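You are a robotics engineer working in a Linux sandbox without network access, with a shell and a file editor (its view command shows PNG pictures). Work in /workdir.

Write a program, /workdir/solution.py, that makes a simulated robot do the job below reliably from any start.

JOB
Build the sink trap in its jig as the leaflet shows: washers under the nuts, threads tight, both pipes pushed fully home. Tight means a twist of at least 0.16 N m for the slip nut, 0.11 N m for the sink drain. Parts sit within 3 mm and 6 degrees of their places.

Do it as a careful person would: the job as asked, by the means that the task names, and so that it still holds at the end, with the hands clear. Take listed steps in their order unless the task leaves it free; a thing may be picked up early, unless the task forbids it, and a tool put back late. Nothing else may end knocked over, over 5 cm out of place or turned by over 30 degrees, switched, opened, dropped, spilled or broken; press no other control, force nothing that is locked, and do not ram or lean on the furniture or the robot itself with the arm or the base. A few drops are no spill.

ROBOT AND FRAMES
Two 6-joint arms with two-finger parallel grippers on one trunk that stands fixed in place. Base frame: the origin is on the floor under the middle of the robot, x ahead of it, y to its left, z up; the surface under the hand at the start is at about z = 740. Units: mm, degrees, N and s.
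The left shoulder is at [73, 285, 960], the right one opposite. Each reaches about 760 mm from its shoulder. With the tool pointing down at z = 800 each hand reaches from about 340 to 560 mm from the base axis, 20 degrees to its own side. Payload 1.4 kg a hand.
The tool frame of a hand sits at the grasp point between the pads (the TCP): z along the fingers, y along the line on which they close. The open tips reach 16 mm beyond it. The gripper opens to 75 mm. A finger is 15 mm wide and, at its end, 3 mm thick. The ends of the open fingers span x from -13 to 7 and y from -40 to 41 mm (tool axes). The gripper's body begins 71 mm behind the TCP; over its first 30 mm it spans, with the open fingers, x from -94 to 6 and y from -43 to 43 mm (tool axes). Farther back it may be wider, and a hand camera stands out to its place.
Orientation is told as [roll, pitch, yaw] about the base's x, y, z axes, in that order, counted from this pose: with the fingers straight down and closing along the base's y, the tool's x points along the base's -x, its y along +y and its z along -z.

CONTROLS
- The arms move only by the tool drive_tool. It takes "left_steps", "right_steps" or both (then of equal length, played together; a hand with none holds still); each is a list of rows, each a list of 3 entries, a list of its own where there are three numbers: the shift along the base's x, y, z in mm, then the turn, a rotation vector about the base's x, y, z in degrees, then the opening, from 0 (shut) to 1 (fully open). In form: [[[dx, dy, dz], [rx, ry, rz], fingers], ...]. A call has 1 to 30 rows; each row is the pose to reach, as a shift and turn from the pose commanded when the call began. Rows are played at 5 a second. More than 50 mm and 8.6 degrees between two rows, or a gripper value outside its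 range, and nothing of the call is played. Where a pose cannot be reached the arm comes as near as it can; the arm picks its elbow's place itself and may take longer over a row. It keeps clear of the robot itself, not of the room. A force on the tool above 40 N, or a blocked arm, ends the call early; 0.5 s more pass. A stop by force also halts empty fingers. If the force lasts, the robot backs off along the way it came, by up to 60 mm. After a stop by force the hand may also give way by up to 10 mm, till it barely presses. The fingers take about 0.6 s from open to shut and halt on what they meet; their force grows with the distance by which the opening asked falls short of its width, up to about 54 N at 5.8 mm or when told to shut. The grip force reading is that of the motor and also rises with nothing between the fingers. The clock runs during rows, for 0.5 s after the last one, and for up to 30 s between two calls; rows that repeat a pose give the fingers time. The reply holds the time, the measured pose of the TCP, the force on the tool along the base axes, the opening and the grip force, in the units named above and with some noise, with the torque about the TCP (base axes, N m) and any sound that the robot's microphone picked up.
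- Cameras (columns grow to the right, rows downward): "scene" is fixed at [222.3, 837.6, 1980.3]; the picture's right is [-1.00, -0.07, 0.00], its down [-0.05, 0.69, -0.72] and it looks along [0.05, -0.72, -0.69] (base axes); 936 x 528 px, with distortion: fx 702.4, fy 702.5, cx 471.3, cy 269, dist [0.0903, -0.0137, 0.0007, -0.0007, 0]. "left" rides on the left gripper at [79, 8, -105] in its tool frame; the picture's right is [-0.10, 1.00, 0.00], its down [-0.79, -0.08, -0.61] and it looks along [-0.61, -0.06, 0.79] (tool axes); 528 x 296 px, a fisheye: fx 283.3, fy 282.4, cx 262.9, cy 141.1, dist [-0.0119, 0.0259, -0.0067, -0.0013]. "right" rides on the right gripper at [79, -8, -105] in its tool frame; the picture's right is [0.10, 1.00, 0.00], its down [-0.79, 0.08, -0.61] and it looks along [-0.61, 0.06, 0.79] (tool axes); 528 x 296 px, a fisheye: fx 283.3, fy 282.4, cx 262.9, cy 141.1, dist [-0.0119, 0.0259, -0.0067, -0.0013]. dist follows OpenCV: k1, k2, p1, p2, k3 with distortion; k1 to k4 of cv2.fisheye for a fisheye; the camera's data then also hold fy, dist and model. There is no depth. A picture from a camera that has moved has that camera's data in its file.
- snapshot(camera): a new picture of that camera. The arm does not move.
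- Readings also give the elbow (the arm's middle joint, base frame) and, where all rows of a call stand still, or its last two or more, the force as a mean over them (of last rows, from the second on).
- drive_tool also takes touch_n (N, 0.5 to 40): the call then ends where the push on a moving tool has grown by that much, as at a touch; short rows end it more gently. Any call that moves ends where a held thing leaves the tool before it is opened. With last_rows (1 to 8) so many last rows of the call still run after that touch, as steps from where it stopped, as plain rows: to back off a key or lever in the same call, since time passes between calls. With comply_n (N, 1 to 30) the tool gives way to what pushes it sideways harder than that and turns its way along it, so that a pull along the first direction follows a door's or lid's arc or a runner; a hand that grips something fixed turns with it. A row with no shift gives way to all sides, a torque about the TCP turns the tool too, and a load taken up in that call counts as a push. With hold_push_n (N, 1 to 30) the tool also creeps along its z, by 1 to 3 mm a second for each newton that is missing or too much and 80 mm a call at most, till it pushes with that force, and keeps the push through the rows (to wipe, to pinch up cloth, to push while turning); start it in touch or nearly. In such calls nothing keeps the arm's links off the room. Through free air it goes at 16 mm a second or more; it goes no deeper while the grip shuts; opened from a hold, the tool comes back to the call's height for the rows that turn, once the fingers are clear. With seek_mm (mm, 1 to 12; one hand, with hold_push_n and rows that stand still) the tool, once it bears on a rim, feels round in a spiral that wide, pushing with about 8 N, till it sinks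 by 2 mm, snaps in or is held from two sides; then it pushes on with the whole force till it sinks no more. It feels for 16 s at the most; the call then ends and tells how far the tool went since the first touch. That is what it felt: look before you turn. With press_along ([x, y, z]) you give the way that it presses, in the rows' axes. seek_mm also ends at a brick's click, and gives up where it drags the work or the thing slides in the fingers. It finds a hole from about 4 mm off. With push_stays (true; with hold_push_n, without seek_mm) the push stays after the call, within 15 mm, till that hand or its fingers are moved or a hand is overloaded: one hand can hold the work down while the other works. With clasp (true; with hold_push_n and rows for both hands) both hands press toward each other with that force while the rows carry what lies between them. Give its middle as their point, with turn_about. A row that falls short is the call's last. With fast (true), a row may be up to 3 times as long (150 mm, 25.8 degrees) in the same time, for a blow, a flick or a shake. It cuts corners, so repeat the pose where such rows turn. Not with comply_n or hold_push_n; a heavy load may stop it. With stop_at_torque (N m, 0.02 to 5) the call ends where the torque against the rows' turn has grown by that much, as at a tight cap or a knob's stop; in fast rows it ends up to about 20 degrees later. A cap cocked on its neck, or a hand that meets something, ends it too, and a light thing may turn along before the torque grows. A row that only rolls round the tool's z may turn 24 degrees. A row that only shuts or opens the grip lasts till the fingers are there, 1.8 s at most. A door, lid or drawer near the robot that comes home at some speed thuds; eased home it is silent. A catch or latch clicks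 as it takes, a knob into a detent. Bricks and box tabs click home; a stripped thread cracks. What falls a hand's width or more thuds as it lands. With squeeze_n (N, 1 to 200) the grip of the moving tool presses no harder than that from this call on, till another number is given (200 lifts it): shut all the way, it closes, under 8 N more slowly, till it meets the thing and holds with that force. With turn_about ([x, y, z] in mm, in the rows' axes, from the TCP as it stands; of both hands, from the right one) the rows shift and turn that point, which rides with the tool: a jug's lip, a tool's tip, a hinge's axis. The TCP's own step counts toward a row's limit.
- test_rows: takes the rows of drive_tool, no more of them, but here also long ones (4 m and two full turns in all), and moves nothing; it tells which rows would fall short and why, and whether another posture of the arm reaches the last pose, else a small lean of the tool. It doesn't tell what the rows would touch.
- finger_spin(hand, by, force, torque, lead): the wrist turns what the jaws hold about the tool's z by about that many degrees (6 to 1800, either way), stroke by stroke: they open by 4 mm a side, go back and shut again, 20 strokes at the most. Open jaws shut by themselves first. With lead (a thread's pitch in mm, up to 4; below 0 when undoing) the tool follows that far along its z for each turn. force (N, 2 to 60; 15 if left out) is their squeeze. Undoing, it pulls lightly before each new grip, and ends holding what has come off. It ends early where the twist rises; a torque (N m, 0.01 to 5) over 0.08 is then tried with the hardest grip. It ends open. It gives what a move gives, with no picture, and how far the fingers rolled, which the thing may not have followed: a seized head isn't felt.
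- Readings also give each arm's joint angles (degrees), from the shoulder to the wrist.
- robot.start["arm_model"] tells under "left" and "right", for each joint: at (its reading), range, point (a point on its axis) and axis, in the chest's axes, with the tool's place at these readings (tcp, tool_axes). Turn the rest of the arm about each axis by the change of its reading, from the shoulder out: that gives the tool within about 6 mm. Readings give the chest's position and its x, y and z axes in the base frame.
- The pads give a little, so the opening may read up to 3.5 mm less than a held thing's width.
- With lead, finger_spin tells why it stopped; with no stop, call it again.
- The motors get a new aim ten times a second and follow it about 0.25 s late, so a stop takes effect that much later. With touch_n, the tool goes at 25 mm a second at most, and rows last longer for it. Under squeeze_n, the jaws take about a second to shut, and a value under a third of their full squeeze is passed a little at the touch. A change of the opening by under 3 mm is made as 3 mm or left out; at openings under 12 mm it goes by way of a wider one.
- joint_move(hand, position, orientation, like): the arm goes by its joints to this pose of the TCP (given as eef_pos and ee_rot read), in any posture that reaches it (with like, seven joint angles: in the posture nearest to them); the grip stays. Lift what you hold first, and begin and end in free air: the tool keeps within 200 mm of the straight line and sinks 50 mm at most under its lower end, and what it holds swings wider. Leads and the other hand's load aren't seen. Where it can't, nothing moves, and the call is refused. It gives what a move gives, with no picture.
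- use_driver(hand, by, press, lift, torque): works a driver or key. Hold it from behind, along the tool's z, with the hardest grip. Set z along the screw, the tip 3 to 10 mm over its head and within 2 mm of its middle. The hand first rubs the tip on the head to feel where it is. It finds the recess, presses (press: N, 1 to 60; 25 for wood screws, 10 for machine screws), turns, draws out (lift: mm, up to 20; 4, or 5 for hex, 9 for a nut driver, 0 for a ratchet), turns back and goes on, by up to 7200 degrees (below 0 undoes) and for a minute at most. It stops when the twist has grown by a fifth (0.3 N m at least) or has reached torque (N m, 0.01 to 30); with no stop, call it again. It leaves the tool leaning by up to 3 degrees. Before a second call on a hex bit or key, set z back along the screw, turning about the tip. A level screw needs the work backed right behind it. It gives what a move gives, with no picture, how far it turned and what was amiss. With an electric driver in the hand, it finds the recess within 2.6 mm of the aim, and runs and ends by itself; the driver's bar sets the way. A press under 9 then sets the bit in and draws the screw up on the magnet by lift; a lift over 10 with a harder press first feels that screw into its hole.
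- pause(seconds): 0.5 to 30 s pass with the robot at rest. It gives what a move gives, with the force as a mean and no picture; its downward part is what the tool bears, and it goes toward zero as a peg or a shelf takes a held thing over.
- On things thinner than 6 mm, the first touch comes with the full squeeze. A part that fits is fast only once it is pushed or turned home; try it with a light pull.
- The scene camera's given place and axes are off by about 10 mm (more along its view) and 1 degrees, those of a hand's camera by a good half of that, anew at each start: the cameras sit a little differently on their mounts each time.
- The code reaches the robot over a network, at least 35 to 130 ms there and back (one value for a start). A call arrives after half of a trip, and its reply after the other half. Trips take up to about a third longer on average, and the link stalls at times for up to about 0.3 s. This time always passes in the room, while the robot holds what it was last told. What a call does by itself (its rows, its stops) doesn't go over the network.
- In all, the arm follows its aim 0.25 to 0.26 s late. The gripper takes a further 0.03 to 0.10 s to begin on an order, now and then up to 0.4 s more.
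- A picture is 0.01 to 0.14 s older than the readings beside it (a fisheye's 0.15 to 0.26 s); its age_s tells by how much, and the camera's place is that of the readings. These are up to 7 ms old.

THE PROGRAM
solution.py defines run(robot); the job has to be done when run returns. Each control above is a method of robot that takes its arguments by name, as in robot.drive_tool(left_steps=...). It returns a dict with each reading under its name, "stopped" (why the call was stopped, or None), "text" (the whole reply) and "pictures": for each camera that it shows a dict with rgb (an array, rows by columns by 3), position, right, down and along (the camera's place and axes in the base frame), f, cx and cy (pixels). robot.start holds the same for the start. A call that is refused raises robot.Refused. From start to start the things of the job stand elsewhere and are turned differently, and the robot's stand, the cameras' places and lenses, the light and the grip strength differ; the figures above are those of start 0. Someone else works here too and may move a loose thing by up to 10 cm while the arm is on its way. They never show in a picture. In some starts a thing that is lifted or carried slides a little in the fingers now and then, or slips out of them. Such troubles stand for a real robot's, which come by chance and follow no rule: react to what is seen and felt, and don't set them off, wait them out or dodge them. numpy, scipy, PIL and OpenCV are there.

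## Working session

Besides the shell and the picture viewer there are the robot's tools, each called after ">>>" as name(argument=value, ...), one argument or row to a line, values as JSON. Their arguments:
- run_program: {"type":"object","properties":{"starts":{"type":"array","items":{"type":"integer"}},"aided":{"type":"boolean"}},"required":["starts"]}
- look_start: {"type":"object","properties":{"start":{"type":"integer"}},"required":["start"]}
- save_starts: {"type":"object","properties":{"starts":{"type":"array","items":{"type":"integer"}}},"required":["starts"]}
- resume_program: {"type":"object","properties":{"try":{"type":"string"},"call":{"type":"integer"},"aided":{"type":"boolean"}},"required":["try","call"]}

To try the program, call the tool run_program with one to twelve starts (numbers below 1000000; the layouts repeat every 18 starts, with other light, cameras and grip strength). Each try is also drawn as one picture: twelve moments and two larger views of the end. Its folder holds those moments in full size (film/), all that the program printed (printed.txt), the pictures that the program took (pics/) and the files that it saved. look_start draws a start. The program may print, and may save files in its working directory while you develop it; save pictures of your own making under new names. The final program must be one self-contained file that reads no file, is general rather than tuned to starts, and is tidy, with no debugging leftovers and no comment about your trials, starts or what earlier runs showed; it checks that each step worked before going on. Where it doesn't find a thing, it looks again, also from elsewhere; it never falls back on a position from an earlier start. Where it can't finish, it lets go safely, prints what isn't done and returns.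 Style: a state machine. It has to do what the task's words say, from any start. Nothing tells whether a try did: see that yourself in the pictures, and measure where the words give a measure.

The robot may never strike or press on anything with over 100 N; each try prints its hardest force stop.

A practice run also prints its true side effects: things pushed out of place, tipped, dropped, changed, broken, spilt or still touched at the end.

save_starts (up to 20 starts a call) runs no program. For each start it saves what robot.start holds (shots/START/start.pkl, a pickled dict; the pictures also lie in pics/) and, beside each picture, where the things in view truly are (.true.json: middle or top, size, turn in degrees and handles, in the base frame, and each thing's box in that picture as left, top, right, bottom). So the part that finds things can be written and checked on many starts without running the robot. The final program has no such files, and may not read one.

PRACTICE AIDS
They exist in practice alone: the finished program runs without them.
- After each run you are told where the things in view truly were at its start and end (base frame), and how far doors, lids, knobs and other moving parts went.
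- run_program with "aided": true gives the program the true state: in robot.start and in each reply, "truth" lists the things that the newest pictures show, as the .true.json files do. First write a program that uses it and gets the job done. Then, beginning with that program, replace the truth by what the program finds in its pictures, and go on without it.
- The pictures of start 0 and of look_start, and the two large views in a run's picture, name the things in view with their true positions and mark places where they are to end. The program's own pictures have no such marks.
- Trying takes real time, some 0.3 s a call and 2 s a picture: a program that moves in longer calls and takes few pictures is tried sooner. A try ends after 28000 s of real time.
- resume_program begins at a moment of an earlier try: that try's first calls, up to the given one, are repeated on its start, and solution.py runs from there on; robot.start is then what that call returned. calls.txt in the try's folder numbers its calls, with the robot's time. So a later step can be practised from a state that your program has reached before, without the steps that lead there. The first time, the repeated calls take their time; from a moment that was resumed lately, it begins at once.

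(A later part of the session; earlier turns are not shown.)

```bash
cd /workdir; cat src/r_job.py src/k_parts.py
```

```text
# ---------------------------------------------------------------- the job, as a state machine

class Job:
    """Each state is a method that returns the next state. Trouble in any of them leads to `recover`."""
    PATIENCE = 9

    def __init__(self, robot):
        self.bench = Bench(robot)
        self.part = self.mating = self.move = self.trouble = None
        self.aside, self.thread_known, self.inspections, self.flange_shifts = False, False, 0, 0
        self.troubles, self.in_the_way = collections.Counter(), []

    def run(self, state):
        while state:
            note('state', self, state)
            try:
                state = state()
            except Trouble as trouble:
                note('log', 'TROUBLE', trouble)
                self.trouble = trouble
                self.troubles[self.part] += 1
                state = self.recover if self.troubles[self.part] < self.PATIENCE else self.give_up

    # -- finding things

    def survey(self):
        """Find the jig, and by it how the arms and their cameras truly stand."""
        bench = self.bench
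        for arm in sorted(bench.arms, key=lambda arm: abs(arm.tool()[1, 3])):
            arm.jump(PARKED)
        bench.pictures += bench.sweep(Arm.look, offset=-7.0 * (self.troubles[None] % 3))
        bench.find_jig()
        for arm in bench.arms:
            bench.study_jig(arm)
        bench.recalibrate()
        for picture in bench.pictures:
            bench.label(picture)
        return self.take_stock

    def take_stock(self):
        bench = self.bench
        bench.take_stock(bench.calibrated_pictures())
        bench.pictures = []
        if bench.missing():
            bench.take_stock(bench.sweep(bench.look, offset=-10.0))
        note('stock', bench)
        return self.foresee

    def foresee(self):
        """Note the parts that have to be moved aside before the trap is built."""
        bench = self.bench
        self.in_the_way = [part for part in bench.loose_parts()[::-1] if bench.is_on_site(part) or will_be_barred(bench, part)]
        note('log', 'IN THE WAY', [part.name for part in self.in_the_way])
        return self.choose

    def search(self):
        """Look for the part where it was last seen, and all over the table."""
        bench, part = self.bench, self.part
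        pictures = [] if part.last_seen is None else bench.look_at(part.last_seen, 3, near=250.0)
        bench.take_stock(pictures + bench.sweep(bench.look, offset=bench.chance.uniform(-15, 5)))
        note('stock', bench)
        self.thread_known &= part.shape is not TAILPIECE
        if part.pose is not None:
            return self.plan
        if part is bench.due():
            part.mark(True, part.goal())
        raise Trouble('the %s was not found' % part.name)

    def look_for_thread(self):
        find_thread(self.bench, self.part)
        self.thread_known = True
        return self.plan

    # -- getting a part to the trap

    def choose(self):
        """Turn to the next part of the leaflet, or to one that lies in its way."""
        bench = self.bench
        due = bench.due()
        if due is None:
            return self.inspect
        first = [part for part in [arm.held for arm in bench.arms] + self.in_the_way if part not in (None, due) and not part.fitted]
        self.part, self.aside, bench.shunned = (first + [due])[0], bool(first), []
        return self.examine if self.part.fitted else self.plan

    def plan(self):
        bench, part = self.bench, self.part
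        if part.pose is None:
            return self.search
        if part.shape is TAILPIECE and not (self.thread_known or self.aside or bench.holder(part)):
            return self.look_for_thread
        moves = find_route(bench, part, self.aside)
        note('plan', part, moves)
        if not moves:
            return self.make_room
        self.move = (moves[0].is_strained() and find_drag(bench, part)) or moves[0]
        return self.bring if self.move.kind == 'place' else self.handle

    def make_room(self):
        """There is no way to handle the part. Move a neighbour away if that would help, or else draw the part out."""
        bench, part = self.bench, self.part
        if bench.holder(part):
            set_down(bench, bench.holder(part))
            raise Trouble('the %s was held awkwardly' % part.name)
        for other in bench.neighbours(part):
            if self.troubles[other] < 3 and find_route(bench, other, True) and find_route(bench, part, self.aside, [other]):
                self.part, self.aside = other, True
                return self.plan
        self.move = find_drag(bench, part)
        if self.move:
            return self.handle
        if self.aside:
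            return self.leave_be
        raise Lost(part)

    def leave_be(self):
        self.in_the_way = [part for part in self.in_the_way if part is not self.part]
        return self.choose

    def handle(self):
        {'pick': pick, 'drag': drag, 'pass': hand_over, 'put': put}[self.move.kind](self.bench, self.part, self.move)
        return self.leave_be if self.aside and self.move.kind == 'put' else self.plan

    def bring(self):
        self.mating = Mating(self.bench, self.part, self.move)
        self.mating.bring()
        if self.mating.misses_seal():
            self.part.seal.done = False
            raise Trouble('the %s has gone from under the %s' % (self.part.seal.name, self.part.name))
        return {CRADLED: self.cradle, DROPPED_IN: self.drop_in, SCREWED_ON: self.set_on_thread, PUSHED_IN: self.insert,
                SLID_ON: self.slide_on}[self.part.how]

    # -- fitting it

    def cradle(self):
        mating = self.mating
        mating.line_up(1.0)
        for depth in (-30, -5):
            checked(mating.arm.glide(mating.tool_at(depth)), 'lowering the ' + self.part.name)
        for force in (0, 6):
            mating.advance(3, force, across=1.0)
        mating.confirm(-4)
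        mating.release()
        return self.examine

    def drop_in(self):
        mating = self.mating
        mating.enter(0.5, min(0.73 * self.part.entry, 5), askew=4.0)
        mating.advance(0.5, 0.5)
        mating.release()
        return self.examine

    def set_on_thread(self):
        mating = self.mating
        if self.part.shape is NUT:
            mating.enter(0.5, self.part.entry + NEAR_THREAD - 0.5)
        else:
            mating.hook_on(2.0)
        mating.rock_on(-8.3, 3.0, (5, 7))
        for force in (0, 4):
            mating.advance(0, force)
        mating.confirm(NEAR_THREAD)
        mating.keep_hold()
        return self.tighten

    def tighten(self):
        bench, part = self.bench, self.part
        grasp = Grasp.best(bench, part, strokes=(30, 50, 70, 90, 120, 150))
        grasp.come()
        if grasp.screw_down():
            part.make_fast()
        grasp.let_go()
        if part.fast:
            return self.examine
        if max(part.twists) < Grasp.FIRM and part.misfit()[0] < -8:
            return self.take_out
        raise Trouble('the %s does not get tight' % part.name)

    def insert(self):
        mating = self.mating
        mating.work_in()
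        mating.confirm(-12)
        mating.keep_hold()
        return self.push_home

    def push_home(self):
        grasp = take_grasp(self.bench, self.part, 200.0)
        if not self.part.is_round:
            grasp.align()
        if not grasp.push():
            raise Trouble('the %s does not go home' % self.part.name)
        grasp.straighten()
        grasp.let_go()
        return self.examine

    def slide_on(self):
        mating = self.mating
        mating.hook_on(0.5)
        if not mating.rock_on(4 - self.part.entry, 0.5, (7, 10)):
            raise Trouble('the %s does not go on' % self.part.name)
        for depth in (-15, 0):
            mating.slide(depth)
        mating.confirm(-18)
        if mating.gauge.support[self.part.base] < 0.35:
            raise Trouble('the %s is not to be seen' % self.part.base.name)
        mating.release()
        return self.examine

    # -- checking it and setting it right

    def examine(self):
        """Look at the fitted part, and decide what it still needs."""
        part = self.part
        self.mating = None
        if not (part.fast or (watch_flange(self.bench, part) if part.how == SLID_ON else watch(self.bench, part, DROPPED))):
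            part.lose(part.middle)
            raise Trouble('the %s is not in the trap' % part.name)
        note('examined', part)
        if part.how == SLID_ON and self.is_flange_off():
            return self.shift_flange
        if part.how == SCREWED_ON and not part.fast:
            return self.tighten
        if part.how == PUSHED_IN and not part.fast:
            return self.push_home
        if part.how in (CRADLED, DROPPED_IN) and not part.sits_right():
            return self.take_out
        part.done = True
        return self.choose

    def is_flange_off(self):
        return abs(self.part.misfit()[0]) > min(1.3 + 0.2 * self.flange_shifts, 2.3)

    def shift_flange(self):
        along = self.part.misfit()[0]
        self.flange_shifts += 1
        if self.flange_shifts > self.PATIENCE:
            raise Trouble('the %s does not stay in its place' % self.part.name)
        grasp = take_grasp(self.bench, self.part, 10.0)
        grasp.slide(-along - 0.5 * np.sign(along))
        grasp.let_go()
        return self.examine

    def take_out(self):
        take_grasp(self.bench, self.part, self.part.squeeze).take_out()
        raise Trouble('the %s did not sit right' % self.part.name)

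    def inspect(self):
        """Look at the whole trap: its wall arm may have swung, it may have come to lean, and the flange may have slid."""
        bench = self.bench
        bend, wall_arm, flange = map(bench.part, (BEND, WALL_ARM, FLANGE))
        self.inspections += 1
        self.part = bend
        for part in (wall_arm, bend):
            watch(bench, part, part.play)
            note('examined', part)
        if self.inspections < 10 and abs(wall_arm.deviation()[5]) > 1.2 + 0.3 * self.inspections:
            return self.swing_back
        if self.inspections < 10 and np.abs(bench.righting()).max() > 0.42 + 0.06 * self.inspections:
            return self.stand_upright
        self.part = flange
        if not watch_flange(bench, flange):
            raise Trouble('the %s is not to be seen' % flange.name)
        note('examined', flange)
        return self.shift_flange if self.is_flange_off() else self.finish

    def swing_back(self):
        grasp = take_grasp(self.bench, self.bench.part(WALL_ARM), 40.0)
        grasp.align()
        grasp.let_go()
        return self.inspect

    def stand_upright(self):
        """Tip the trap along or across the jig, whichever way it leans more."""
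        bench, righting = self.bench, self.bench.righting()
        k = np.argmax(np.abs(righting))
        note('log', 'lean', righting)
        grasp = Grasp.best(bench, bench.part(DRAIN), closing=bench.jig.pose[:3, k])
        grasp.come()
        grasp.shove(righting[k] * bench.jig.pose[:3, k])
        grasp.let_go()
        return self.inspect

    # -- when things go wrong, and the end

    def recover(self):
        """Get the hands clear and see what they still hold."""
        bench, part = self.bench, self.part
        for arm in bench.arms:
            if travel(arm.joints(), PARKED) > 60:
                bench.shunned.append((arm, arm.joints()))
                arm.relax()
            if arm.held and is_empty(arm):
                arm.held = part.lose(apply(arm.tool(), PAD))
        if self.mating:
            self.mating, mating = None, self.mating
            mating.back_out()
        for arm in sorted(bench.arms, key=lambda arm: arm.held is not None):
            retreat(bench, arm)
        for arm in bench.arms:
            if arm.held and not sees_hold(bench, arm):
                set_down(bench, arm)
        if part is None:
            return self.take_stock if bench.jig.pose is not None else self.survey
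        if isinstance(self.trouble, Lost) and part.pose is not None and not bench.holder(part):
            part.lose(part.middle)
        if part is not bench.due() and not self.aside:
            return self.choose
        if bench.holder(part) and self.troubles[part] % 3 == 2:  # put it down, to begin again with a fresh grip
            self.aside = True
        return self.examine if part.fitted else self.plan

    def give_up(self):
        for arm in self.bench.arms:
            for step in (arm.relax, lambda: retreat(self.bench, arm), lambda: arm.held and set_down(self.bench, arm)):
                with contextlib.suppress(Trouble):
                    step()
        print('Gave up: %s.' % self.trouble)
        return self.finish

    def finish(self):
        for arm in self.bench.arms:
            with contextlib.suppress(Trouble):
                self.bench.park(arm)
        left = [part.name for part in self.bench.parts if not part.done]
        print('Not done: %s.' % ', '.join(left) if left else 'The trap is built.')


def run(robot):
    job = Job(robot)
    job.run(job.survey)


# ---------------------------------------------------------------- the parts, how they can be held and where they go

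CORNER, TIP, HEEL, PAD = (4.0, 0, 12.5), (1.5, 0, 10.5), (-2.5, 0, 11.0), (-1.0, 0, 6.0)  # points of the finger pads, in the tool's frame
FINGERTIP = (1.5, 0, 15.0)
SINK_MOUTH, WALL_MOUTH = np.array([-40.0, 0, 130.0]), np.array([40.0, 0, 110.0])  # in the bend's frame
SOCKET_DEPTH = 28.0
FLANGE_PLAY = 1.6  # by which the flange's hole is wider in radius than the pipe
ROLL = 4.5  # degrees by which the bend can roll in the jig, either way
CRADLED, DROPPED_IN, SCREWED_ON, PUSHED_IN, SLID_ON = range(5)


class Part(Thing):
    """A part of the trap. It is gripped across its round stretches: (frame with z along the axis, width, pad point, cost)."""

    def __init__(self, name, shape, colour, weight, tilts, stretches, is_round=True, squeeze=200.0, passable=True):
        self.weight, self.squeeze, self.passable = weight, squeeze, passable
        self.fitted = self.fast = self.done = False
        self.last_seen, self.seal, self.twists = None, None, []
        super().__init__(name, shape, colour, tilts, is_round)
        self.leeway = 1.6 if passable else 0.8
        self.spins = rot_z(np.arange(0.0, 360.0, 10.0 if is_round else 360.0))
        leans = np.arange(-180.0, 180.0, 7.5 if is_round else 15.0)
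        turns = outward(*[a.ravel() for a in np.meshgrid([0.0] if is_round else np.arange(0.0, 360.0, 15.0), leans)])
        grips = np.vstack([frame @ turns @ shift(-np.array(pad)) for frame, width, pad, cost in stretches])
        widths, costs = np.repeat([(width, cost) for frame, width, pad, cost in stretches], len(turns), 0).T
        free = np.zeros(len(grips), bool)
        for width, side in itertools.product(set(widths), (-1, 1)):
            balls = moved_balls(grips[widths == width], hand_balls(side, width + 4))
            free[widths == width] = ((shape.distance(balls[..., :3]) - balls[..., 3]).min(1) > 0.8) & (free[widths == width] | (side < 0))
        self.grips, self.widths, self.grip_costs = grips[free], widths[free], costs[free]

    def goes(self, how, base, place, way=(0, 0, -1), entry=10.0, mouth=(0, 0, 0), sight=12.0, turned=IDENTITY,
             play=(0.2, 0.2, 0.8, 0.4, 0.4, 0.5), pivot=0.0):
        """It belongs at `place` in the frame of `base`, and goes in for `entry` mm along `way`, in its own frame.

        mouth is its point that is steered, and the camera has to see `sight` mm beyond that. The hand that fits it must
        also be able to hold it `turned`.
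        Once fitted it may still shift, and turn about a pivot at this height, by about `play`.
        """
        self.base, self.place, self.way, self.entry, self.run = base, place, np.array(way, float), entry, entry + 14.0
        self.how, self.mouth, self.turned, self.play, self.pivot = how, np.array(mouth, float), turned, np.array(play), pivot * UP
        self.in_sight = self.mouth + sight * self.way
        return self

    @property
    def pose(self):
        """A fitted part goes along with its base."""
        return self.base.pose @ self.local if self.fitted else self.local

    @pose.setter
    def pose(self, T):
        self.local = inv(self.base.pose) @ T if self.fitted else T

    def mark(self, fitted, pose):
        self.fitted = fitted
        self.pose = pose

    def lose(self, point):
        self.mark(False, None)
        self.done = False
        self.last_seen = np.array([point[0], point[1], TABLE_Z + 20])

    def make_fast(self):
        """It has been pushed or screwed home, so all but its spin is known."""
        self.local, self.fast, self.play = spun(self.place, self.local), True, self.play * [0.3, 0.3, 0.3, 0.3, 0.3, 1]

    def deviation(self):
        """The nudge, about its pivot, by which it differs from its place."""
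        return as_nudge(shift(-self.pivot) @ inv(likeness(self, self.place, self.local)) @ self.local @ shift(self.pivot))

    def rein_in(self):
        """What sits in the jig or is fast cannot stray far, so draw its supposed pose back toward its place."""
        if self.fast or (self.done and self.how == CRADLED):
            limits = np.array([0.4, 0.4, 0.6, 0.7, 0.7, 180] if self.fast else [0.8, 0.8, 0.8, 2.0, ROLL + 0.7, 1.0])
            self.local = likeness(self, self.place, self.local) @ about(self.pivot, nudge(np.clip(self.deviation(), -limits, limits)))

    def misfit(self):
        """How far it is from its place: along its way in, across that, and in degrees."""
        miss, turns = np.split(self.deviation(), 2)
        return miss @ self.way, norm(np.cross(miss, self.way)), norm(turns)

    def sits_right(self):
        """Whether a part that has only been set down is in its place. Chrome shows its height better than its tilt."""
        along, across, angle = self.misfit()
        if self.colour == CHROME:
            return abs(along) < 3.0 and across < 5.5 and (along > -1.5 or angle < 5.5)
        return abs(along) < 2.7 and across < 2.7 and angle < (7.0 if self.how == CRADLED else 5.5)

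    def could_be_there(self):
        """Whether a part that has been put into the trap can have come to rest as it is supposed to."""
        along, across, angle = self.misfit()
        if self.how in (CRADLED, SLID_ON):
            return across < 3.5 or self.how == CRADLED
        return along < 3.5 and (across < 8 and angle < 35 if self.how == DROPPED_IN else across < 3.5 and angle < 12)

    def goal(self):
        """Its pose in the finished trap."""
        return (self.base.goal() if isinstance(self.base, Part) and not self.base.fitted else self.base.pose) @ self.place


def likeness(part, pose, like):
    """A part's pose; a round part's is spun to be like another."""
    return spun(pose, like) if part.is_round else pose


def make_parts(jig):
    """The parts in the leaflet's order."""
    def at(z, x=0.0):
        return shift(x, 0, z)

    bend = Part('trap bend', BEND, WHITE, 0.8, (87, -87), is_round=False,
                stretches=[(at(117, -40), 43, PAD, 0), (at(97, 40), 43, PAD, 0), (at(80, -40), 35, PAD, 0), (at(66, 40), 35, PAD, 5)])
    bend.goes(CRADLED, jig, at(11.7), entry=60, mouth=(0, 0, 75), sight=60, play=(0.5, 0.5, 0.3, 1.0, 1.8, 0.6), pivot=57.5)
    washers = [Part('slip washer', WASHER, BLUE, 0.0, (0,), [(at(7.5), 38, CORNER, 0)], squeeze=5.0, passable=False)
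               .goes(DROPPED_IN, bend, shift(mouth - 3 * UP), entry=3) for mouth in (SINK_MOUTH, WALL_MOUTH)]
    nuts = [Part('slip nut', NUT, WHITE, 0.1, (0, 180, 90), [(at(11), 51, TIP, 0)])
            .goes(SCREWED_ON, bend, shift(mouth - 11 * UP), entry=17, turned=rot_z(-50)) for mouth in (SINK_MOUTH, WALL_MOUTH)]
    tailpiece = Part('tailpiece', TAILPIECE, CHROME, 0.6, (90, 79, 0), [(at(z), 32, PAD, 0) for z in (12, 30, 55, 72)] + [(at(35), 32, TIP, 40)])
    tailpiece.goes(PUSHED_IN, bend, shift(SINK_MOUTH - SOCKET_DEPTH * UP), entry=SOCKET_DEPTH + 9, turned=at(40) @ rot_y(-10),
                   play=(0.2, 0.2, 0.5, 0.7, 0.7, 0.5), pivot=20)
    arm = Part('wall arm', WALL_ARM, WHITE, 0.5, (-90, 90), is_round=False,
               stretches=[(at(47), 32, TIP, 0)] + [(at(75, x) @ rot_y(90), 32, PAD, 0.1 * x) for x in (45, 85, 125)])
    arm.goes(PUSHED_IN, bend, shift(WALL_MOUTH - SOCKET_DEPTH * UP), entry=SOCKET_DEPTH + 9, turned=at(40) @ rot_y(10),
             play=(0.2, 0.2, 0.5, 0.7, 0.7, 1.5), pivot=20)
    flange = Part('wall flange', FLANGE, CHROME, 0.3, (0, 180), [(at(6.3), 58, CORNER, 10), (at(3.5), 58, PAD, 0)])
    flange.goes(SLID_ON, arm, at(75, 128) @ rot_y(-90), way=(0, 0, 1), entry=43, mouth=(0, 0, 16), play=(0.4, 0.4, 1.2, 1.5, 1.5, 0.5))
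    by_wall = [(shift(0, side * r, z), 2 * (16 - r), pad, 6 * (pad is TIP)) for side in (-1, 1) for r, z, pad in ((11.8, 11.3, TIP), (12.5, 9.3, CORNER))]
    gasket = Part('gasket', GASKET, RED, 0.0, (0, 180), by_wall, squeeze=5.0, passable=False)
    gasket.goes(DROPPED_IN, tailpiece, at(85 - 7.3), entry=7.3)
    drain = Part('sink drain', DRAIN, CHROME, 0.6, (0, 180, 76),
                 [(at(38), 58, PAD, 0), (at(38), 58, CORNER, 15), (at(38), 58, HEEL, 40), (at(14), 40, PAD, 20)])
    drain.goes(SCREWED_ON, tailpiece, at(74), entry=13.5, turned=rot_z(-50))
    strainer = Part('strainer', STRAINER, CHROME, 0.2, (0, 35, 69), [(at(27), 12.6, TIP, 0)], passable=False)
    strainer.goes(DROPPED_IN, drain, at(39 - 12), entry=12)
    nuts[0].seal, nuts[1].seal, drain.seal = *washers, gasket
    return [bend, *washers, *nuts, tailpiece, arm, flange, gasket, drain, strainer]
```

```bash
cd /workdir; cat src/f_arm.py src/o_gauge.py
```

```text
# ---------------------------------------------------------------- moving an arm

HOME = np.array([0.0, -12.0, 97.0, 70.0, 90.0, 0.0])
JOINT_SETS = np.array([[(k >> j) & 1 for j in range(6)] for k in range(64)], float)


class Trouble(Exception):
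    """A step did not work out; the message says how."""


class Arm:
    """One arm. Its joints stick within a dead band round their command, so it is commanded joint by joint."""
    JERK = np.array([0.12, 0.18, 0.28, 0.18, 0.1, 0.1])
    PULL = np.array([0.35, 0.4, 0.3, 0.3, 0.28, 0.32])
    SHAKE = np.array([[0, 1, -1, 0, 1, 0], [1, 0, 0, 1, 0, 1], [0, -1, 1, 0, -1, 0], [-1, 0, 0, -1, 0, -1]])

    def __init__(self, robot, name, arms):
        self.robot, self.name, self.arms = robot, name, arms
        self.side = 1 if name == 'right' else -1
        self.links = Kinematics(self.side)
        self.errors, self.drift = np.zeros(len(ARM_ERROR_SPREAD)), np.zeros(6)
        self.seat = nominal_seat(self.side)
        self.fingers, self.squeeze = 1.0, 200.0
        self.held, self.hold, self.width = None, IDENTITY, 0.0
        self.bias, self.more_band, self.more_tap = np.array([0, 0.07, -0.2, 0, 0, 0]), np.zeros(6), np.zeros((2, 6))
        self.heard = ''
        self.read(robot.start)
        self.lose_step()

    @property
    def other(self):
        return next(arm for arm in self.arms if arm is not self)

    def read(self, reply):
        told = shift(reply[self.name + '_eef_pos'])
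        told[:3, :3] = Rotation.from_euler('xyz', reply[self.name + '_ee_rot'], degrees=True).as_matrix()
        q, noise = np.delete(np.array(reply[self.name + '_joint angles'], float), 2), np.repeat([0.05, 0.03], 3)
        miss, J = difference(self.links.tool(q), told @ TOOL_DOWN) / noise, self.links.jacobian(q, told[:3, 3]) / noise[:, None]
        self.q = q + np.linalg.solve(J.T @ J + np.eye(6) / 0.03 ** 2, J.T @ miss)
        self.opening = float(reply[self.name + '_gripper_width'])
        self.force, self.torque = (np.array(reply[self.name + key], float) for key in ('_contact_force', '_torque'))

    def call(self, control, **arguments):
        try:
            reply = getattr(self.robot, control)(**arguments)
        except self.robot.Refused as refusal:
            raise Trouble('the robot refused a move (%s)' % refusal)
        for arm in self.arms:
            arm.read(reply)
            if reply['stopped']:
                arm.lose_step()
        self.heard += str(reply.get('heard') or '')
        return reply

    def lose_step(self):
        """After a stop the robot takes the measured pose for the command, which is then known only roughly."""
        self.command, self.in_step, self.way = self.q, False, np.zeros(6)

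    # -- where the hand is

    def true_joints(self, q, lead=0.0):
        return q + self.drift + arm_bends(self.errors, self.links.gravity(q), lead)

    def joints(self):
        """How the joints truly stand now."""
        return self.true_joints(self.q, self.command - self.q)

    def tool(self):
        return self.links.tool(self.joints())

    def readings_for(self, q):
        """The readings at which the joints truly stand at q."""
        return 2 * q - self.true_joints(q, self.balance(q))

    def look(self):
        picture = HandPicture(self.robot.snapshot(camera=self.name)['pictures'][self.name], self)
        picture.place()
        return picture

    # -- commands

    def band(self, q):
        """How far the command runs ahead of joints that move."""
        return np.array([0.18, 0.13 * max(self.links.gravity(q)[1], 4.0), 0.9, 0.72, 0.68, 0.55]) + self.more_band

    def balance(self, q):
        """The lead of the command that just bears the arm and what it holds."""
        if self.held is None:
            return self.bias
        return self.bias + self.load_for(apply(self.links.tool(q) @ self.hold, self.held.shape.middle), self.held.weight * UP, q=q)

    def load_for(self, point, force, torque=(0, 0, 0), q=None):
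        """The further lead with which the tool exerts a force (N) at a point, and a torque (N m)."""
        J = self.links.jacobian(self.q if q is None else q, point)
        return (np.degrees(np.asarray(force) @ J[:3]) / 1000 + np.asarray(torque) @ J[3:]) / STIFFNESS

    def learn_lag(self, slid):
        """Learn from joints that have just slid through free air."""
        surprise = slid * (self.command - self.q - self.balance(self.q) - self.way * self.band(self.q))
        note('lag', self, slid)
        if self.in_step:
            self.bias = self.bias + 0.15 * np.clip(surprise, -0.8, 0.8)
            self.more_band = np.clip(self.more_band + 0.1 * self.way * np.clip(surprise, -0.8, 0.8), -0.4, 0.8)
        self.in_step &= norm(surprise) < 2.2

    def row_count(self, a, b):
        """How many rows it takes at least to go from one set of joint angles to another."""
        probe = self.links.tool(np.linspace(a, b, 9))
        steps = as_nudge(inv(probe[:-1]) @ probe[1:])
        return 8 * max(np.linalg.norm(steps[:, :3], axis=1).max() / 42, np.linalg.norm(steps[:, 3:], axis=1).max() / 7.8,
                       np.abs(b - a).max() / 80)

    def rows_to(self, commands):
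        rows = [self.command]
        for command in np.clip(commands, JOINT_LOW, JOINT_HIGH):
            rows += list(np.linspace(rows[-1], command, int(self.row_count(rows[-1], command)) + 2)[1:])
        return rows[1:]

    def eased(self, a, b):
        """The way from a to b, begun and ended gently, so that the arm does not swing."""
        count = self.row_count(a, b)
        speeds = np.sin(np.linspace(0, np.pi, int(1.15 * count + 2.2 * np.sqrt(count)) + 4)[1:-1]) ** 1.5
        speeds = np.minimum(speeds, 0.8 if count > 8 else 1.0)
        return list(a + np.outer(np.cumsum(speeds) / speeds.sum(), b - a))

    def play(self, commands, rest=1, **options):
        """Run through joint commands. Returns why the robot stopped early, or None."""
        rows = self.rows_to(list(commands) + [commands[-1]] * rest)
        while rows:
            batch, rows = rows[:30], rows[30:]
            origin = self.links.tool(self.command)
            steps = [difference(origin, T) for T in self.links.tool(np.array(batch))]
            steps = [[step[:3].tolist(), step[3:].tolist(), self.fingers] for step in steps]
            reply = self.call('drive_tool', squeeze_n=self.squeeze, **{self.name + '_steps': steps}, **options)
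            self.command = batch[-1]
            stopped = reply['stopped'] or next((key for key in reply if 'out of reach' in key), None)
            if stopped:
                self.lose_step()
                return stopped
        return None

    def jump(self, q):
        """Go by the robot's own joint move, after which the command is known exactly."""
        T = self.links.tool(q)
        angles = Rotation.from_matrix((T @ TOOL_DOWN)[:3, :3]).as_euler('xyz', degrees=True)
        reply = self.call('joint_move', hand=self.name, position=T[:3, 3].tolist(), orientation=angles.tolist(),
                          like=np.insert(q, 2, 0.0).tolist())
        if not reply['stopped']:
            self.command, self.in_step, self.way = np.array(q, float), True, np.zeros(6)

    def follow(self, path, rest=1, load=None, **options):
        """Take the joints along a path, leading each one by its lag, and by load(q) if that is given."""
        commands, here, command, way = [], self.q, self.command, self.way
        for q in path:
            moving = np.abs(q - here) > 0.15
            way, here = np.where(moving, np.sign(q - here), way), np.where(moving, q, here)
            lead = self.balance(q) + way * self.band(q)
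            command = np.where(moving, q + lead, command) if load is None else here + lead + load(q)
            commands.append(command)
        self.way = way
        return self.play(commands, rest, **options)

    def joints_for(self, poses, point):
        """True joint angles for poses of the tool that are near the present one."""
        offset = self.joints() - self.readings_for(self.joints())
        path = [self.links.nearest(T, point, JOINT_LOW + offset + 0.5, JOINT_HIGH + offset - 0.5) for T in poses]
        if any(q is None for q in path):
            raise Trouble('the %s arm cannot reach that far' % self.name)

    def glide(self, goal, pace=10.0, point=(0, 0, 0), force=None, **options):
        """Take a point of the tool in a straight line to where it is at the pose `goal`, by `pace` mm a row at most."""
        def load(q):
            return self.load_for(apply(self.links.tool(q), point), force, q=q)

        start, goal = self.tool() @ shift(point), goal @ shift(point)
        way = difference(start, goal)
        count = int(1.5 * max(norm(way[:3]), 2 * norm(way[3:])) / pace) + 2
        poses = np.array([displaced(start, way * share) for share in (1 - np.cos(np.linspace(0, np.pi, count + 1)[1:])) / 2])
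        path = self.joints_for(poses @ inv(shift(point)), point) - self.joints() + self.readings_for(self.joints())
        return self.follow(path, load=None if force is None else load, **options)

    def least_pull(self, way):
        """The short pull, in these directions, that only just stirs the joints."""
        return way * (1.4 * self.band(self.q) + self.PULL + self.more_tap[(way > 0).astype(int), range(6)])

    def shake(self, goals, point, forces):
        """Draw the tool toward poses while tapping all joints to and fro, so that none sticks and the hand yields like a spring.

        There is one round of taps for each pose, with a force that the tool is to exert at a point.
        """
        path = self.joints_for(goals, apply(inv(self.tool()), point))
        path += np.linspace(self.joints() - path[0], 0, len(path) + 1)[1:]
        levels = [self.readings_for(q) + self.balance(q) + self.load_for(point, force) for q, force in zip(path, forces)]
        self.way = np.zeros(6)
        return self.play([level + self.least_pull(way) for level in levels for way in self.SHAKE] + levels[-1:], rest=0)

    def tap(self, change, load=0.0, free=True):
        """Move joints a little by a short pull, after which none is left on the verge of slipping."""
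        before, way, size = self.joints(), np.sign(change), np.abs(change)
        side, level = (way > 0).astype(int), self.readings_for(before) + self.balance(self.q) + load
        stopped = self.play([level + self.least_pull(way) + change + 0.4 * way * (1 - np.exp(-size / 0.7)), level + change], rest=0)
        moved = way * (self.joints() - before)
        lesson = np.where(moved < 0.06, 0.1 + 0.4 * np.minimum(size, 0.6), 0.35 * np.clip(size - moved, -0.8, 0.5))
        self.more_tap[side, range(6)] = np.clip(self.more_tap[side, range(6)] + free * np.abs(way) * lesson, -1.2, 1.5)
        self.way = np.zeros(6)
        note('tap', self, change, self.joints() - before)
        return stopped

    def best_change(self, miss, point, weights):
        """The joint changes expected to leave the least weighted miss, given that a joint that moves also jerks."""
        A, b = weights @ self.links.jacobian(self.joints(), point), weights @ miss
        B, noise = A * JOINT_SETS[:, None], np.sum(A * A, 0)
        changes = np.linalg.solve(B.swapaxes(1, 2) @ B + np.diag(0.02 + 0.02 * noise), (b @ B)[..., None])[..., 0] * JOINT_SETS
        left = np.sum((changes @ A.T - b) ** 2, 1) + (0.6 * self.JERK ** 2 * JOINT_SETS + 0.05 * changes ** 2) @ noise
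        return changes[np.argmin(left)]

    def settle(self, goal, aim, tries=8):
        """Bring the tool to a pose as closely as the aim asks. Returns the weighted miss that is left."""
        for attempt in range(tries + 1):
            miss, point = aim.miss(self.tool(), goal)
            left = norm(aim.weights @ miss)
            if left < 1.0 or attempt == tries:
                break
            change = self.best_change(miss, point, aim.weights)
            if not change.any():
                break
            far = attempt < 3 and left > 3 and np.abs(self.links.joints(goal) - self.joints()).max() > 4.5
            if self.glide(goal, pace=4, point=aim.point) if far else self.tap(change):
                raise Trouble('the %s hand ran into something' % self.name)
        return left

    def pressing(self, point, force):
        """The command with which the tool, where it stands, exerts a force at a point."""
        load = self.load_for(point, force)
        return self.q + self.balance(self.q) + load + 0.7 * np.clip(load / 0.5, -1, 1) * self.band(self.q)

    def can_keep(self, command):
        """Whether the robot lets the arm stay this far behind its command."""
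        lead = difference(self.links.tool(self.q), self.links.tool(command))
        return norm(lead[:3]) < 135 and norm(lead[3:]) < 27

    def relax(self, rows=2):
        """Stop pressing."""
        self.way = np.zeros(6)
        return self.play(np.linspace(self.command, self.readings_for(self.joints()) + self.balance(self.q), rows + 1)[1:], rest=0)

    def grip(self, opening=0.0, squeeze=200.0):
        self.fingers, self.squeeze = float(np.clip(opening / FULL_OPENING, 0, 1)), squeeze
        return self.play([self.command], rest=2)


class Aim:
    """How exactly a point of the tool is to be placed: across and along an axis, in tilt and in spin about the axis."""

    def __init__(self, point=(0, 0, 0), axis=UP, across=1.0, along=1.0, tilt=1.5, spin=3.0):
        self.point = np.array(point, float)
        on = np.outer(unit(axis), unit(axis))
        self.weights = np.zeros((6, 6))
        self.weights[:3, :3] = on / along + (np.eye(3) - on) / across
        self.weights[3:, 3:] = on / spin + (np.eye(3) - on) / tilt

    def miss(self, tool, goal):
        here = tool @ shift(self.point)
        return difference(here, goal @ shift(self.point)), here[:3, 3]


class HandPicture(Picture):
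    """A hand camera's picture, with the state of the arm that took it."""

    def __init__(self, data, arm):
        super().__init__(data)
        self.arm, self.q, self.lead, self.opening = arm, arm.q, arm.command - arm.q, arm.opening
        self.whole, self.hues, self.kind, self.other_q = self.free, None, None, arm.other.q

    def place(self):
        """Work out the camera's pose, and which pixels the gripper covers, from the present calibration."""
        self.tool = self.arm.links.tool(self.arm.true_joints(self.q, self.lead))
        self.pose = self.tool @ self.arm.seat
        covered = np.zeros(self.whole.shape, np.uint8)
        for block in hand_blocks(self.arm.side, self.opening):
            for corners in block[ConvexHull(block, qhull_options='QJ').simplices]:
                self.paint(covered, apply(inv(self.arm.seat), corners), 1)
        self.free = self.whole & (cv2.dilate(covered, np.ones((5, 5), np.uint8)) == 0)


# ---------------------------------------------------------------- watching a hand at work

LOOSE = np.array([4.0, 4.0, 1.0, 1.2, 1.2, 3.0])  # doubts about a pose: shift, then turn
DROPPED = np.array([1.5, 1.5, 2.5, 4.0, 4.0, 1.5])
HANDED = np.array([4.0, 4.0, 4.0, 2.0, 2.0, 2.0])
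GRIPPED = np.array([1.5, 0.3, 1.5, 0.7, 3.0, 0.7])
SQUASHED = np.array([0.0, 0.5, 0.0, 2.5, 0.0, 2.5])
SLID = np.array([5.0, 0.5, 5.0, 2.0, 10.0, 2.0])


class Gauge:
    """Follows, picture by picture, how a hand and the part in it stand toward a target.

    It corrects the arm's joint angles, the pose of the part in the hand, and those of the target and all it sits on.
    """
    DRIFT = np.array([0.2, 0.25, 0.25, 0.5, 0.5, 0.5])

    def __init__(self, bench, arm, target=None, doubt=None, in_hand=GRIPPED):
        self.bench, self.arm, self.target = bench, arm, target
        self.doubts = {arm.held: np.maximum(in_hand, arm.held.is_soft * SQUASHED)} if arm.held else {}
        while isinstance(target, Part):
            self.doubts[target] = doubt if target is self.target and doubt is not None else target.play
            target = target.base if target.fitted else None
        self.first_doubt = np.diag(np.concatenate([self.DRIFT, *self.doubts.values()]) ** 2)
        self.doubt, self.support, self.in_view, self.picture = self.first_doubt, {}, {}, None

    def watched(self):
        standing = [self.bench.jig] + [part for part in self.bench.parts if part.fitted]
        return list(dict.fromkeys((standing if self.target in standing else []) + list(self.doubts)))

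    def pose_of(self, thing, nudges):
        """A thing's pose once the nudges are made; a held thing's is in the tool's frame."""
        T = nudges.get(thing, IDENTITY)
        if thing is self.arm.held:
            return about(np.array(TIP), T) @ self.arm.hold
        if isinstance(thing, Part) and thing.fitted:
            return self.pose_of(thing.base, nudges) @ thing.local @ about(thing.pivot, T)
        return about(thing.middle, T) @ thing.pose

    def sees_trap(self):
        """Whether the last picture bore out as much of the trap as it should have shown, or else of the jig."""
        standing = [thing for thing in self.in_view if isinstance(thing, Part) and thing.fitted] or set(self.in_view) & {self.bench.jig}
        return sum(self.in_view[thing] * (self.support[thing] - 0.45) for thing in standing) >= 0

    def look(self, touched=False):
        """Take a picture and learn from it. Returns the share of each thing's outline that it bears out."""
        arm, watched, bend = self.arm, self.watched(), self.bench.parts[0]
        for thing in self.doubts:
            thing.rein_in()
        picture = self.picture = self.bench.look(arm)
        q = arm.true_joints(picture.q, picture.lead)
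        screens = in_camera(picture, self.bench.screens(arm, *watched))

        def nudges_of(x):
            return dict(zip(self.doubts, map(nudge, x[6:].reshape(-1, 6))))

        def poses_of(x):
            into, nudges = inv(arm.links.tool(q + x[:6]) @ arm.seat), nudges_of(x)
            return [(inv(arm.seat) if thing is arm.held else into) @ self.pose_of(thing, nudges) for thing in watched]

        def outlines_at(x):
            placed = [(thing.shape, T) for thing, T in zip(watched, poses_of(x))]
            return [Outline(picture, *one, screens + [other for other in placed if other is not one]) for one in placed]

        def attempt(x, reaches, forgetting):
            prior = np.linalg.inv(self.doubt + forgetting * self.first_doubt)
            x, _ = fit(poses_of, outlines_at(x), prior, reaches, x)
            outlines = outlines_at(x)
            x, information = fit(poses_of, outlines, prior, (2, 2), x)
            return {thing: outline.support(T) for thing, outline, T in zip(watched, outlines, poses_of(x))}, x, information, outlines

        def merit(support, x, information, outlines):
            weights = [np.sqrt(outline.count) * (1.0 if thing in self.doubts else 0.5) + 1e-6 for thing, outline in zip(watched, outlines)]
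            return np.average(list(support.values()), weights=weights)

        starts = [np.zeros(len(self.doubt))]
        if touched and bend.done and bend in self.doubts:
            rolls = np.array([-ROLL, 0, ROLL]) - bend.deviation()[4]
            starts += [roll * np.eye(len(self.doubt))[-2] for roll in rolls if abs(roll) > 1.5]
        best = max((attempt(x, (4, 3), 0.6 if touched else 0.06) for x in starts), key=lambda found: merit(*found))
        for width in (1.0, 4.0, 2.0):
            weak = [thing for thing in (self.target, arm.held) if thing and best[0][thing] < 0.9 * max(self.support.get(thing, 1.0), 0.8)]
            if weak:
                outlines = [outline if thing in weak else None for thing, outline in zip(watched, outlines_at(best[1]))]
                found = attempt(sought(poses_of, outlines, width * self.first_doubt, best[1], self.bench.chance), (3,), width)
                jump = found[1] - best[1]
                if merit(*found) > merit(*best) + 0.03 + 0.004 * jump @ np.linalg.solve(self.first_doubt, jump):
                    best = found
        self.support, x, information, outlines = best
        self.in_view = {thing: outline.count for thing, outline in zip(watched, outlines) if outline.count > 20}
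        note('gauge', self, picture, outlines, poses_of(x), x)
        self.doubt, arm.drift = np.linalg.inv(information), arm.drift + x[:6]
        for thing, pose in reversed([(thing, self.pose_of(thing, nudges_of(x))) for thing in self.doubts]):
            if thing is arm.held:
                arm.hold = pose
            else:
                thing.pose = pose
        return self.support
```

```bash
cd /workdir/dev; cat f.sh sh.sh brief.sh; cat ck.py | head -150; ls ../runs/070_start93 | head -30
```

```text
#!/bin/bash
# f.sh run start from to exclude
W=400 bash /workdir/dev/sh.sh $1 $2 $3 $4 "$5" | sed 's/washer 0.00\/[0-9]* //g; s/[a-z]* 0.00\/[0-9] //g; s/drift \[.*//; s/#gauge/#/; s/tailpiece/tp/g' | cut -c1-${W:-130}
#!/bin/bash
# usage: sh.sh run start from to [exclude]
awk -v a=$3 -v b=$4 '$1>=a && $1<=b' /workdir/runs/$1_start$2/log.txt | grep -v "STATE plan\|STATE choose\|STATE handle\|reached${5:+\|$5}" | sed 's/depth //; s/; the commanded pose.*//; s/slip //g; s/ cpu=.*//; s/  */ /g' | cut -c1-${W:-150}
#!/bin/bash
# usage: brief.sh run start [from-call] [to-call]
grep "TROUBLE\|EXAMINED\|STOPPED\|SOUND\|CRASH\|PLAN.*None\|HALT${X:+\|$X}" /workdir/runs/$1_start$2/log.txt | awk -v a=${3:-0} -v b=${4:-99999} '$1>=a && $1<=b' | sed 's/; the commanded pose.*//; s/drive_tool stopped in //; s/bend \[\([^]]*\)\]//; s/EXAMINED/EX/; s/TROUBLE/!!/; s/slip //g; s/  */ /g' | cut -c1-${W:-110}
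from core import *
import io,sys,core,traceback
SH={k:v for k,v in globals().items() if isinstance(v,Shape)}
class P(pickle.Pickler):
    def persistent_id(s,o):
        if o is s.robot: return 'robot'
        if isinstance(o,Shape): return next((k for k,v in SH.items() if v is o),None)
class Gone: pass
class U(pickle.Unpickler):
    def find_class(s,m,n):
        try: return super().find_class(m,n)
        except AttributeError: return Gone
    def persistent_load(s,k): return s.robot if k=='robot' else SH[k]
def save(o,robot,name):
    with open(name,'wb') as f: p=P(f); p.robot=robot; p.dump(o)
def restore(name,robot=None):
    with open(name,'rb') as f: u=U(f); u.robot=robot; return u.load()
class Proxy:
    def __init__(s,robot,n=0): s.r,s.n,s.start,s.Refused,s.last,s.truth=robot,n,robot.start,robot.Refused,robot.start,None
    def __getattr__(s,k):
        def f(**a):
            s.n+=1; r=getattr(s.r,k)(**a)
            if k!='snapshot': s.last=r
            if r.get('truth'): s.truth=r['truth']
            if r.get('stopped'): log('STOPPED',k,r['stopped'])
            for key in r:
                if 'out of reach' in key: log('REACH',key,r[key])
                if 'sound' in key.lower() or 'heard' in key.lower(): log('SOUND',key,r[key])
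            return r
        return f
R=[None]
def log(*a):
    with open('log.txt','a') as f: print('%d'%(R[0].n if R[0] else 0),*[round(float(x),2) if isinstance(x,(float,np.floating)) else x for x in a],file=f)
def desc(m):
    if m.kind=='pass': return 'pass>%s z%d'%(m.arm.name[0],apply(m.grip,PAD)[2])
    return '%s %s z%d t%d j3=%d o%d'%(m.kind,m.arm.name[0],apply(m.grip,PAD)[2],angle_between(m.tool[:3,2],-UP),m.arm.links.joints(m.tool)[2],m.opening-m.width)+' above'*bool(m.from_above)
def n_gauge(g,pic,outs,poses,x):
    log('#gauge',g.arm.name[0],' '.join('%s %.2f/%d'%(t.name.split()[-1],s,o.count) for (t,s),o in zip(g.support.items(),outs)),'drift',x[:6].round(1),*[w for t,v in zip(g.doubts,x[6:].reshape(-1,6)) for w in (t.name.split()[-1],v.round(1))])
    os.makedirs('g',exist_ok=True); c=copy.copy(pic); c.arm=None
    with open('g/%d.pkl'%(R[0].n if R[0] else 0),'wb') as f: pickle.dump((c,[(t.name,T) for t,T in zip(g.support,poses)]),f)
    cv2.imwrite('g/%d.jpg'%(R[0].n if R[0] else 0),draw(pic,list(zip(outs,poses)),3,box=((263,120),300,230))[...,::-1])
def n_spotted(p,s,T,pic):
    log('  spotted',p.name,s,difference(p.pose@shift(p.shape.middle),T@shift(p.shape.middle)).round(1))
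    os.makedirs('g',exist_ok=True); c=copy.copy(pic); c.arm=None; U=inv(pic.pose)@T
    with open('g/%d.pkl'%R[0].n,'wb') as f: pickle.dump((c,[('before',inv(pic.pose)@p.pose),(p.name,U)]),f)
    cv2.imwrite('g/%d.jpg'%R[0].n,draw(pic,[(Outline(pic,p.shape,U),U)],3,box=((263,120),300,230))[...,::-1])
NOTES.update(gauge=n_gauge,reached=lambda a,left,d:log('  reached',left,d.round(1)),closed=lambda a,w:log('  closed',a.opening,w,R[0].last[a.name+'_grip_force']),
    spotted=n_spotted,plan=lambda p,ms:log('PLAN',p.name,' | '.join(map(desc,ms)) if ms else None),log=log)
def checkpoint(job,state):
    keep=job.bench.pictures; job.bench.pictures=keep if state=='take_stock' else []
    save((job,state),R[0],'ck_%d_%s.pkl'%(R[0].n,state)); job.bench.pictures=keep
def begin(robot,ck=None):
    """ck: (try, call)"""
    if ck is None or 'time' not in robot.start or robot.start['time']==0:
        R[0]=Proxy(robot); job=Job(R[0]); return job,job.survey
    R[0]=Proxy(robot,ck[1]); f=sorted(glob.glob('/workdir/runs/%s*/ck_%d_*.pkl'%ck),key=os.path.getmtime)[-1 if len(ck)<3 else ck[2]]
    job,state=restore(f,R[0]); refresh(job,robot); return job,getattr(job,state,None)
def machine(job,state,until=lambda job,state:False):
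    while state:
        checkpoint(job,state.__name__); log('STATE',state.__name__,job.part.name if job.part else '','t=%.0f cpu=%.0f'%(R[0].last.get('time',0),time.process_time()))
        if until(job,state.__name__): return state
        try: state=state()
        except Trouble as e: log('TROUBLE',e); return None
        except Exception: log('CRASH',traceback.format_exc(-3)); return None

def refresh(job,robot):
    """bring a checkpoint up to the present code"""
    b=job.bench; new=Job(Proxy(robot)); nb=new.bench
    for o,n in [(job,new),(b,nb)]+list(zip(b.arms,nb.arms)):
        for k,v in n.__dict__.items(): o.__dict__.setdefault(k,v)
    for o in b.parts:
        if 'pose' in o.__dict__: o.local=o.__dict__.pop('pose'); o.was=o.fitted; o.fitted=False
    for o in b.parts:
        if o.__dict__.pop('was',False): o.mark(True,o.local)
    m=dict(zip([nb.jig]+nb.parts,[b.jig]+b.parts))
    for o,n in zip(b.parts,nb.parts):
        for k,v in n.__dict__.items():
            if k not in ('pose','local','fitted') and not (k in KEEP and k in o.__dict__): o.__dict__[k]=m.get(v,v) if isinstance(v,Thing) else v
KEEP=('base','done','fast','last_seen','play')
def n_lag(a,slid):
    with open('lag.txt','a') as f: print(a.side,a.held.weight if a.held else -1,*a.q.round(2),*(a.way*slid),*(a.command-a.q).round(2),file=f)
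NOTES.update(lag=n_lag)
def n_mate(m,what):
    a=m.arm; log('  ',what,'depth %.1f side %.1f tilt %.1f'%m.offset(),'F',a.force.round(0),'roll %.1f'%m.bench.parts[0].deviation()[4])
NOTES.update(mate=n_mate,path=lambda a,p,room,slope:slope<.15 and log('  path',a.name,len(p),room,slope))
def fit_state(part):
    return as_nudge(inv(likeness(part,part.goal(),part.pose))@part.pose).round(1)

def wrench(a,point,way=0.):
    """force and torque that the tool exerts, from the leads"""
    J=a.links.jacobian(a.joints(),point); A=np.hstack([np.degrees(J[:3].T)/1000,J[3:].T])
    return np.linalg.solve(A,STIFFNESS*(a.command-a.q-a.balance(a.q)-way*a.band(a.q)))

def tru(part):
    """true centre, yaw, tilt of the nearest thing of this name; and the believed one"""
    key=part.name.split()[-1]; c=[t for t in (R[0].truth or []) if t['name'].split()[-1]==key]
    if not c: return 'unseen'
    ref=apply(part.goal(),part.shape.middle) if isinstance(part,Part) else part.middle
    t=min(c,key=lambda t:norm(np.array(t['centre'])-ref)); return '%s %s y%d t%d'%(key,' '.join('%d'%x for x in t['centre']),t['yaw'],t['tilt'])
def lead_read(a):
    r=R[0].last; J=a.links.jacobian(a.q,a.links.tool(a.q)[:3,3])
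    return -(np.degrees(np.array(r[a.name+'_contact_force'])@J[:3])/1000+np.array(r[a.name+'_torque'])@J[3:])/STIFFNESS

NOTES.update(released=lambda m,s:log('  released',s,fit_state(m.part),tru(m.part)))
def auto(robot,run):
    """the checkpoint of that run whose time is the robot's"""
    t=robot.start.get('time',0); best=None
    for d in glob.glob('/workdir/runs/%s*'%run):
        if not os.path.exists(d+'/calls.txt') or os.path.abspath(d)==os.getcwd(): continue
        for l in open(d+'/calls.txt'):
            w=l.split()
            if len(w)>2 and w[0].isdigit() and abs(float(w[1])-t)<.3 and glob.glob('%s/ck_%s_*'%(d,w[0])): best=(os.path.basename(d),int(w[0]))
    return best

class Halt(BaseException): pass
UNTIL=[None]
def n_state(job,state):
    name=state.__name__; checkpoint(job,name)
    log('STATE',name,job.part.name if job.part else '','t=%.0f cpu=%.0f'%(R[0].last.get('time',0),time.process_time()))
    if UNTIL[0] and UNTIL[0](job,name): raise Halt
def n_stock(b):
    log('STOCK',' '.join('%s:%s'%(p.name.split()[-1][:5],'?' if p.pose is None else '%d,%d,%d/%d'%(*p.middle,angle_between(p.pose[:3,2],UP))) for p in [b.board]+b.parts if not getattr(p,'fitted',0)))
NOTES.update(state=n_state,stock=n_stock,watched=lambda p,n:log('#watched',n,fit_state(p)),
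    examined=lambda p:log('EXAMINED',p.name,'%.1f %.1f %.1f'%p.misfit(),'bend',fit_state(p.base if 0 else next(q for q in [p,getattr(p,'base',0),getattr(p.base,'base',0),getattr(getattr(p.base,'base',0),'base',0)] if q.name=='trap bend')),tru(p)))
def drive(robot,ck=None,until=None,state=None,prepare=None):
    job,first=begin(robot,ck); UNTIL[0]=until
    if prepare: prepare(job)
    try: job.run(getattr(job,state) if state else first)
    except Halt: log('HALT')
    except Exception: log('CRASH',traceback.format_exc(-4))
    return job
calls.txt
ck_0_survey.pkl
ck_1024_choose.pkl
ck_1024_examine.pkl
ck_1024_handle.pkl
ck_1024_plan.pkl
ck_1039_handle.pkl
ck_1039_plan.pkl
ck_1063_bring.pkl
ck_1063_plan.pkl
ck_1067_slide_on.pkl
ck_1103_examine.pkl
ck_1109_choose.pkl
ck_1109_handle.pkl
ck_1109_plan.pkl
ck_1131_bring.pkl
ck_1131_plan.pkl
ck_1136_drop_in.pkl
ck_1180_examine.pkl
ck_1185_choose.pkl
ck_1185_handle.pkl
ck_1185_plan.pkl
ck_1202_bring.pkl
ck_1202_plan.pkl
ck_1206_set_on_thread.pkl
ck_1231_tighten.pkl
ck_127_choose.pkl
ck_127_foresee.pkl
ck_127_handle.pkl
ck_127_plan.pkl
```

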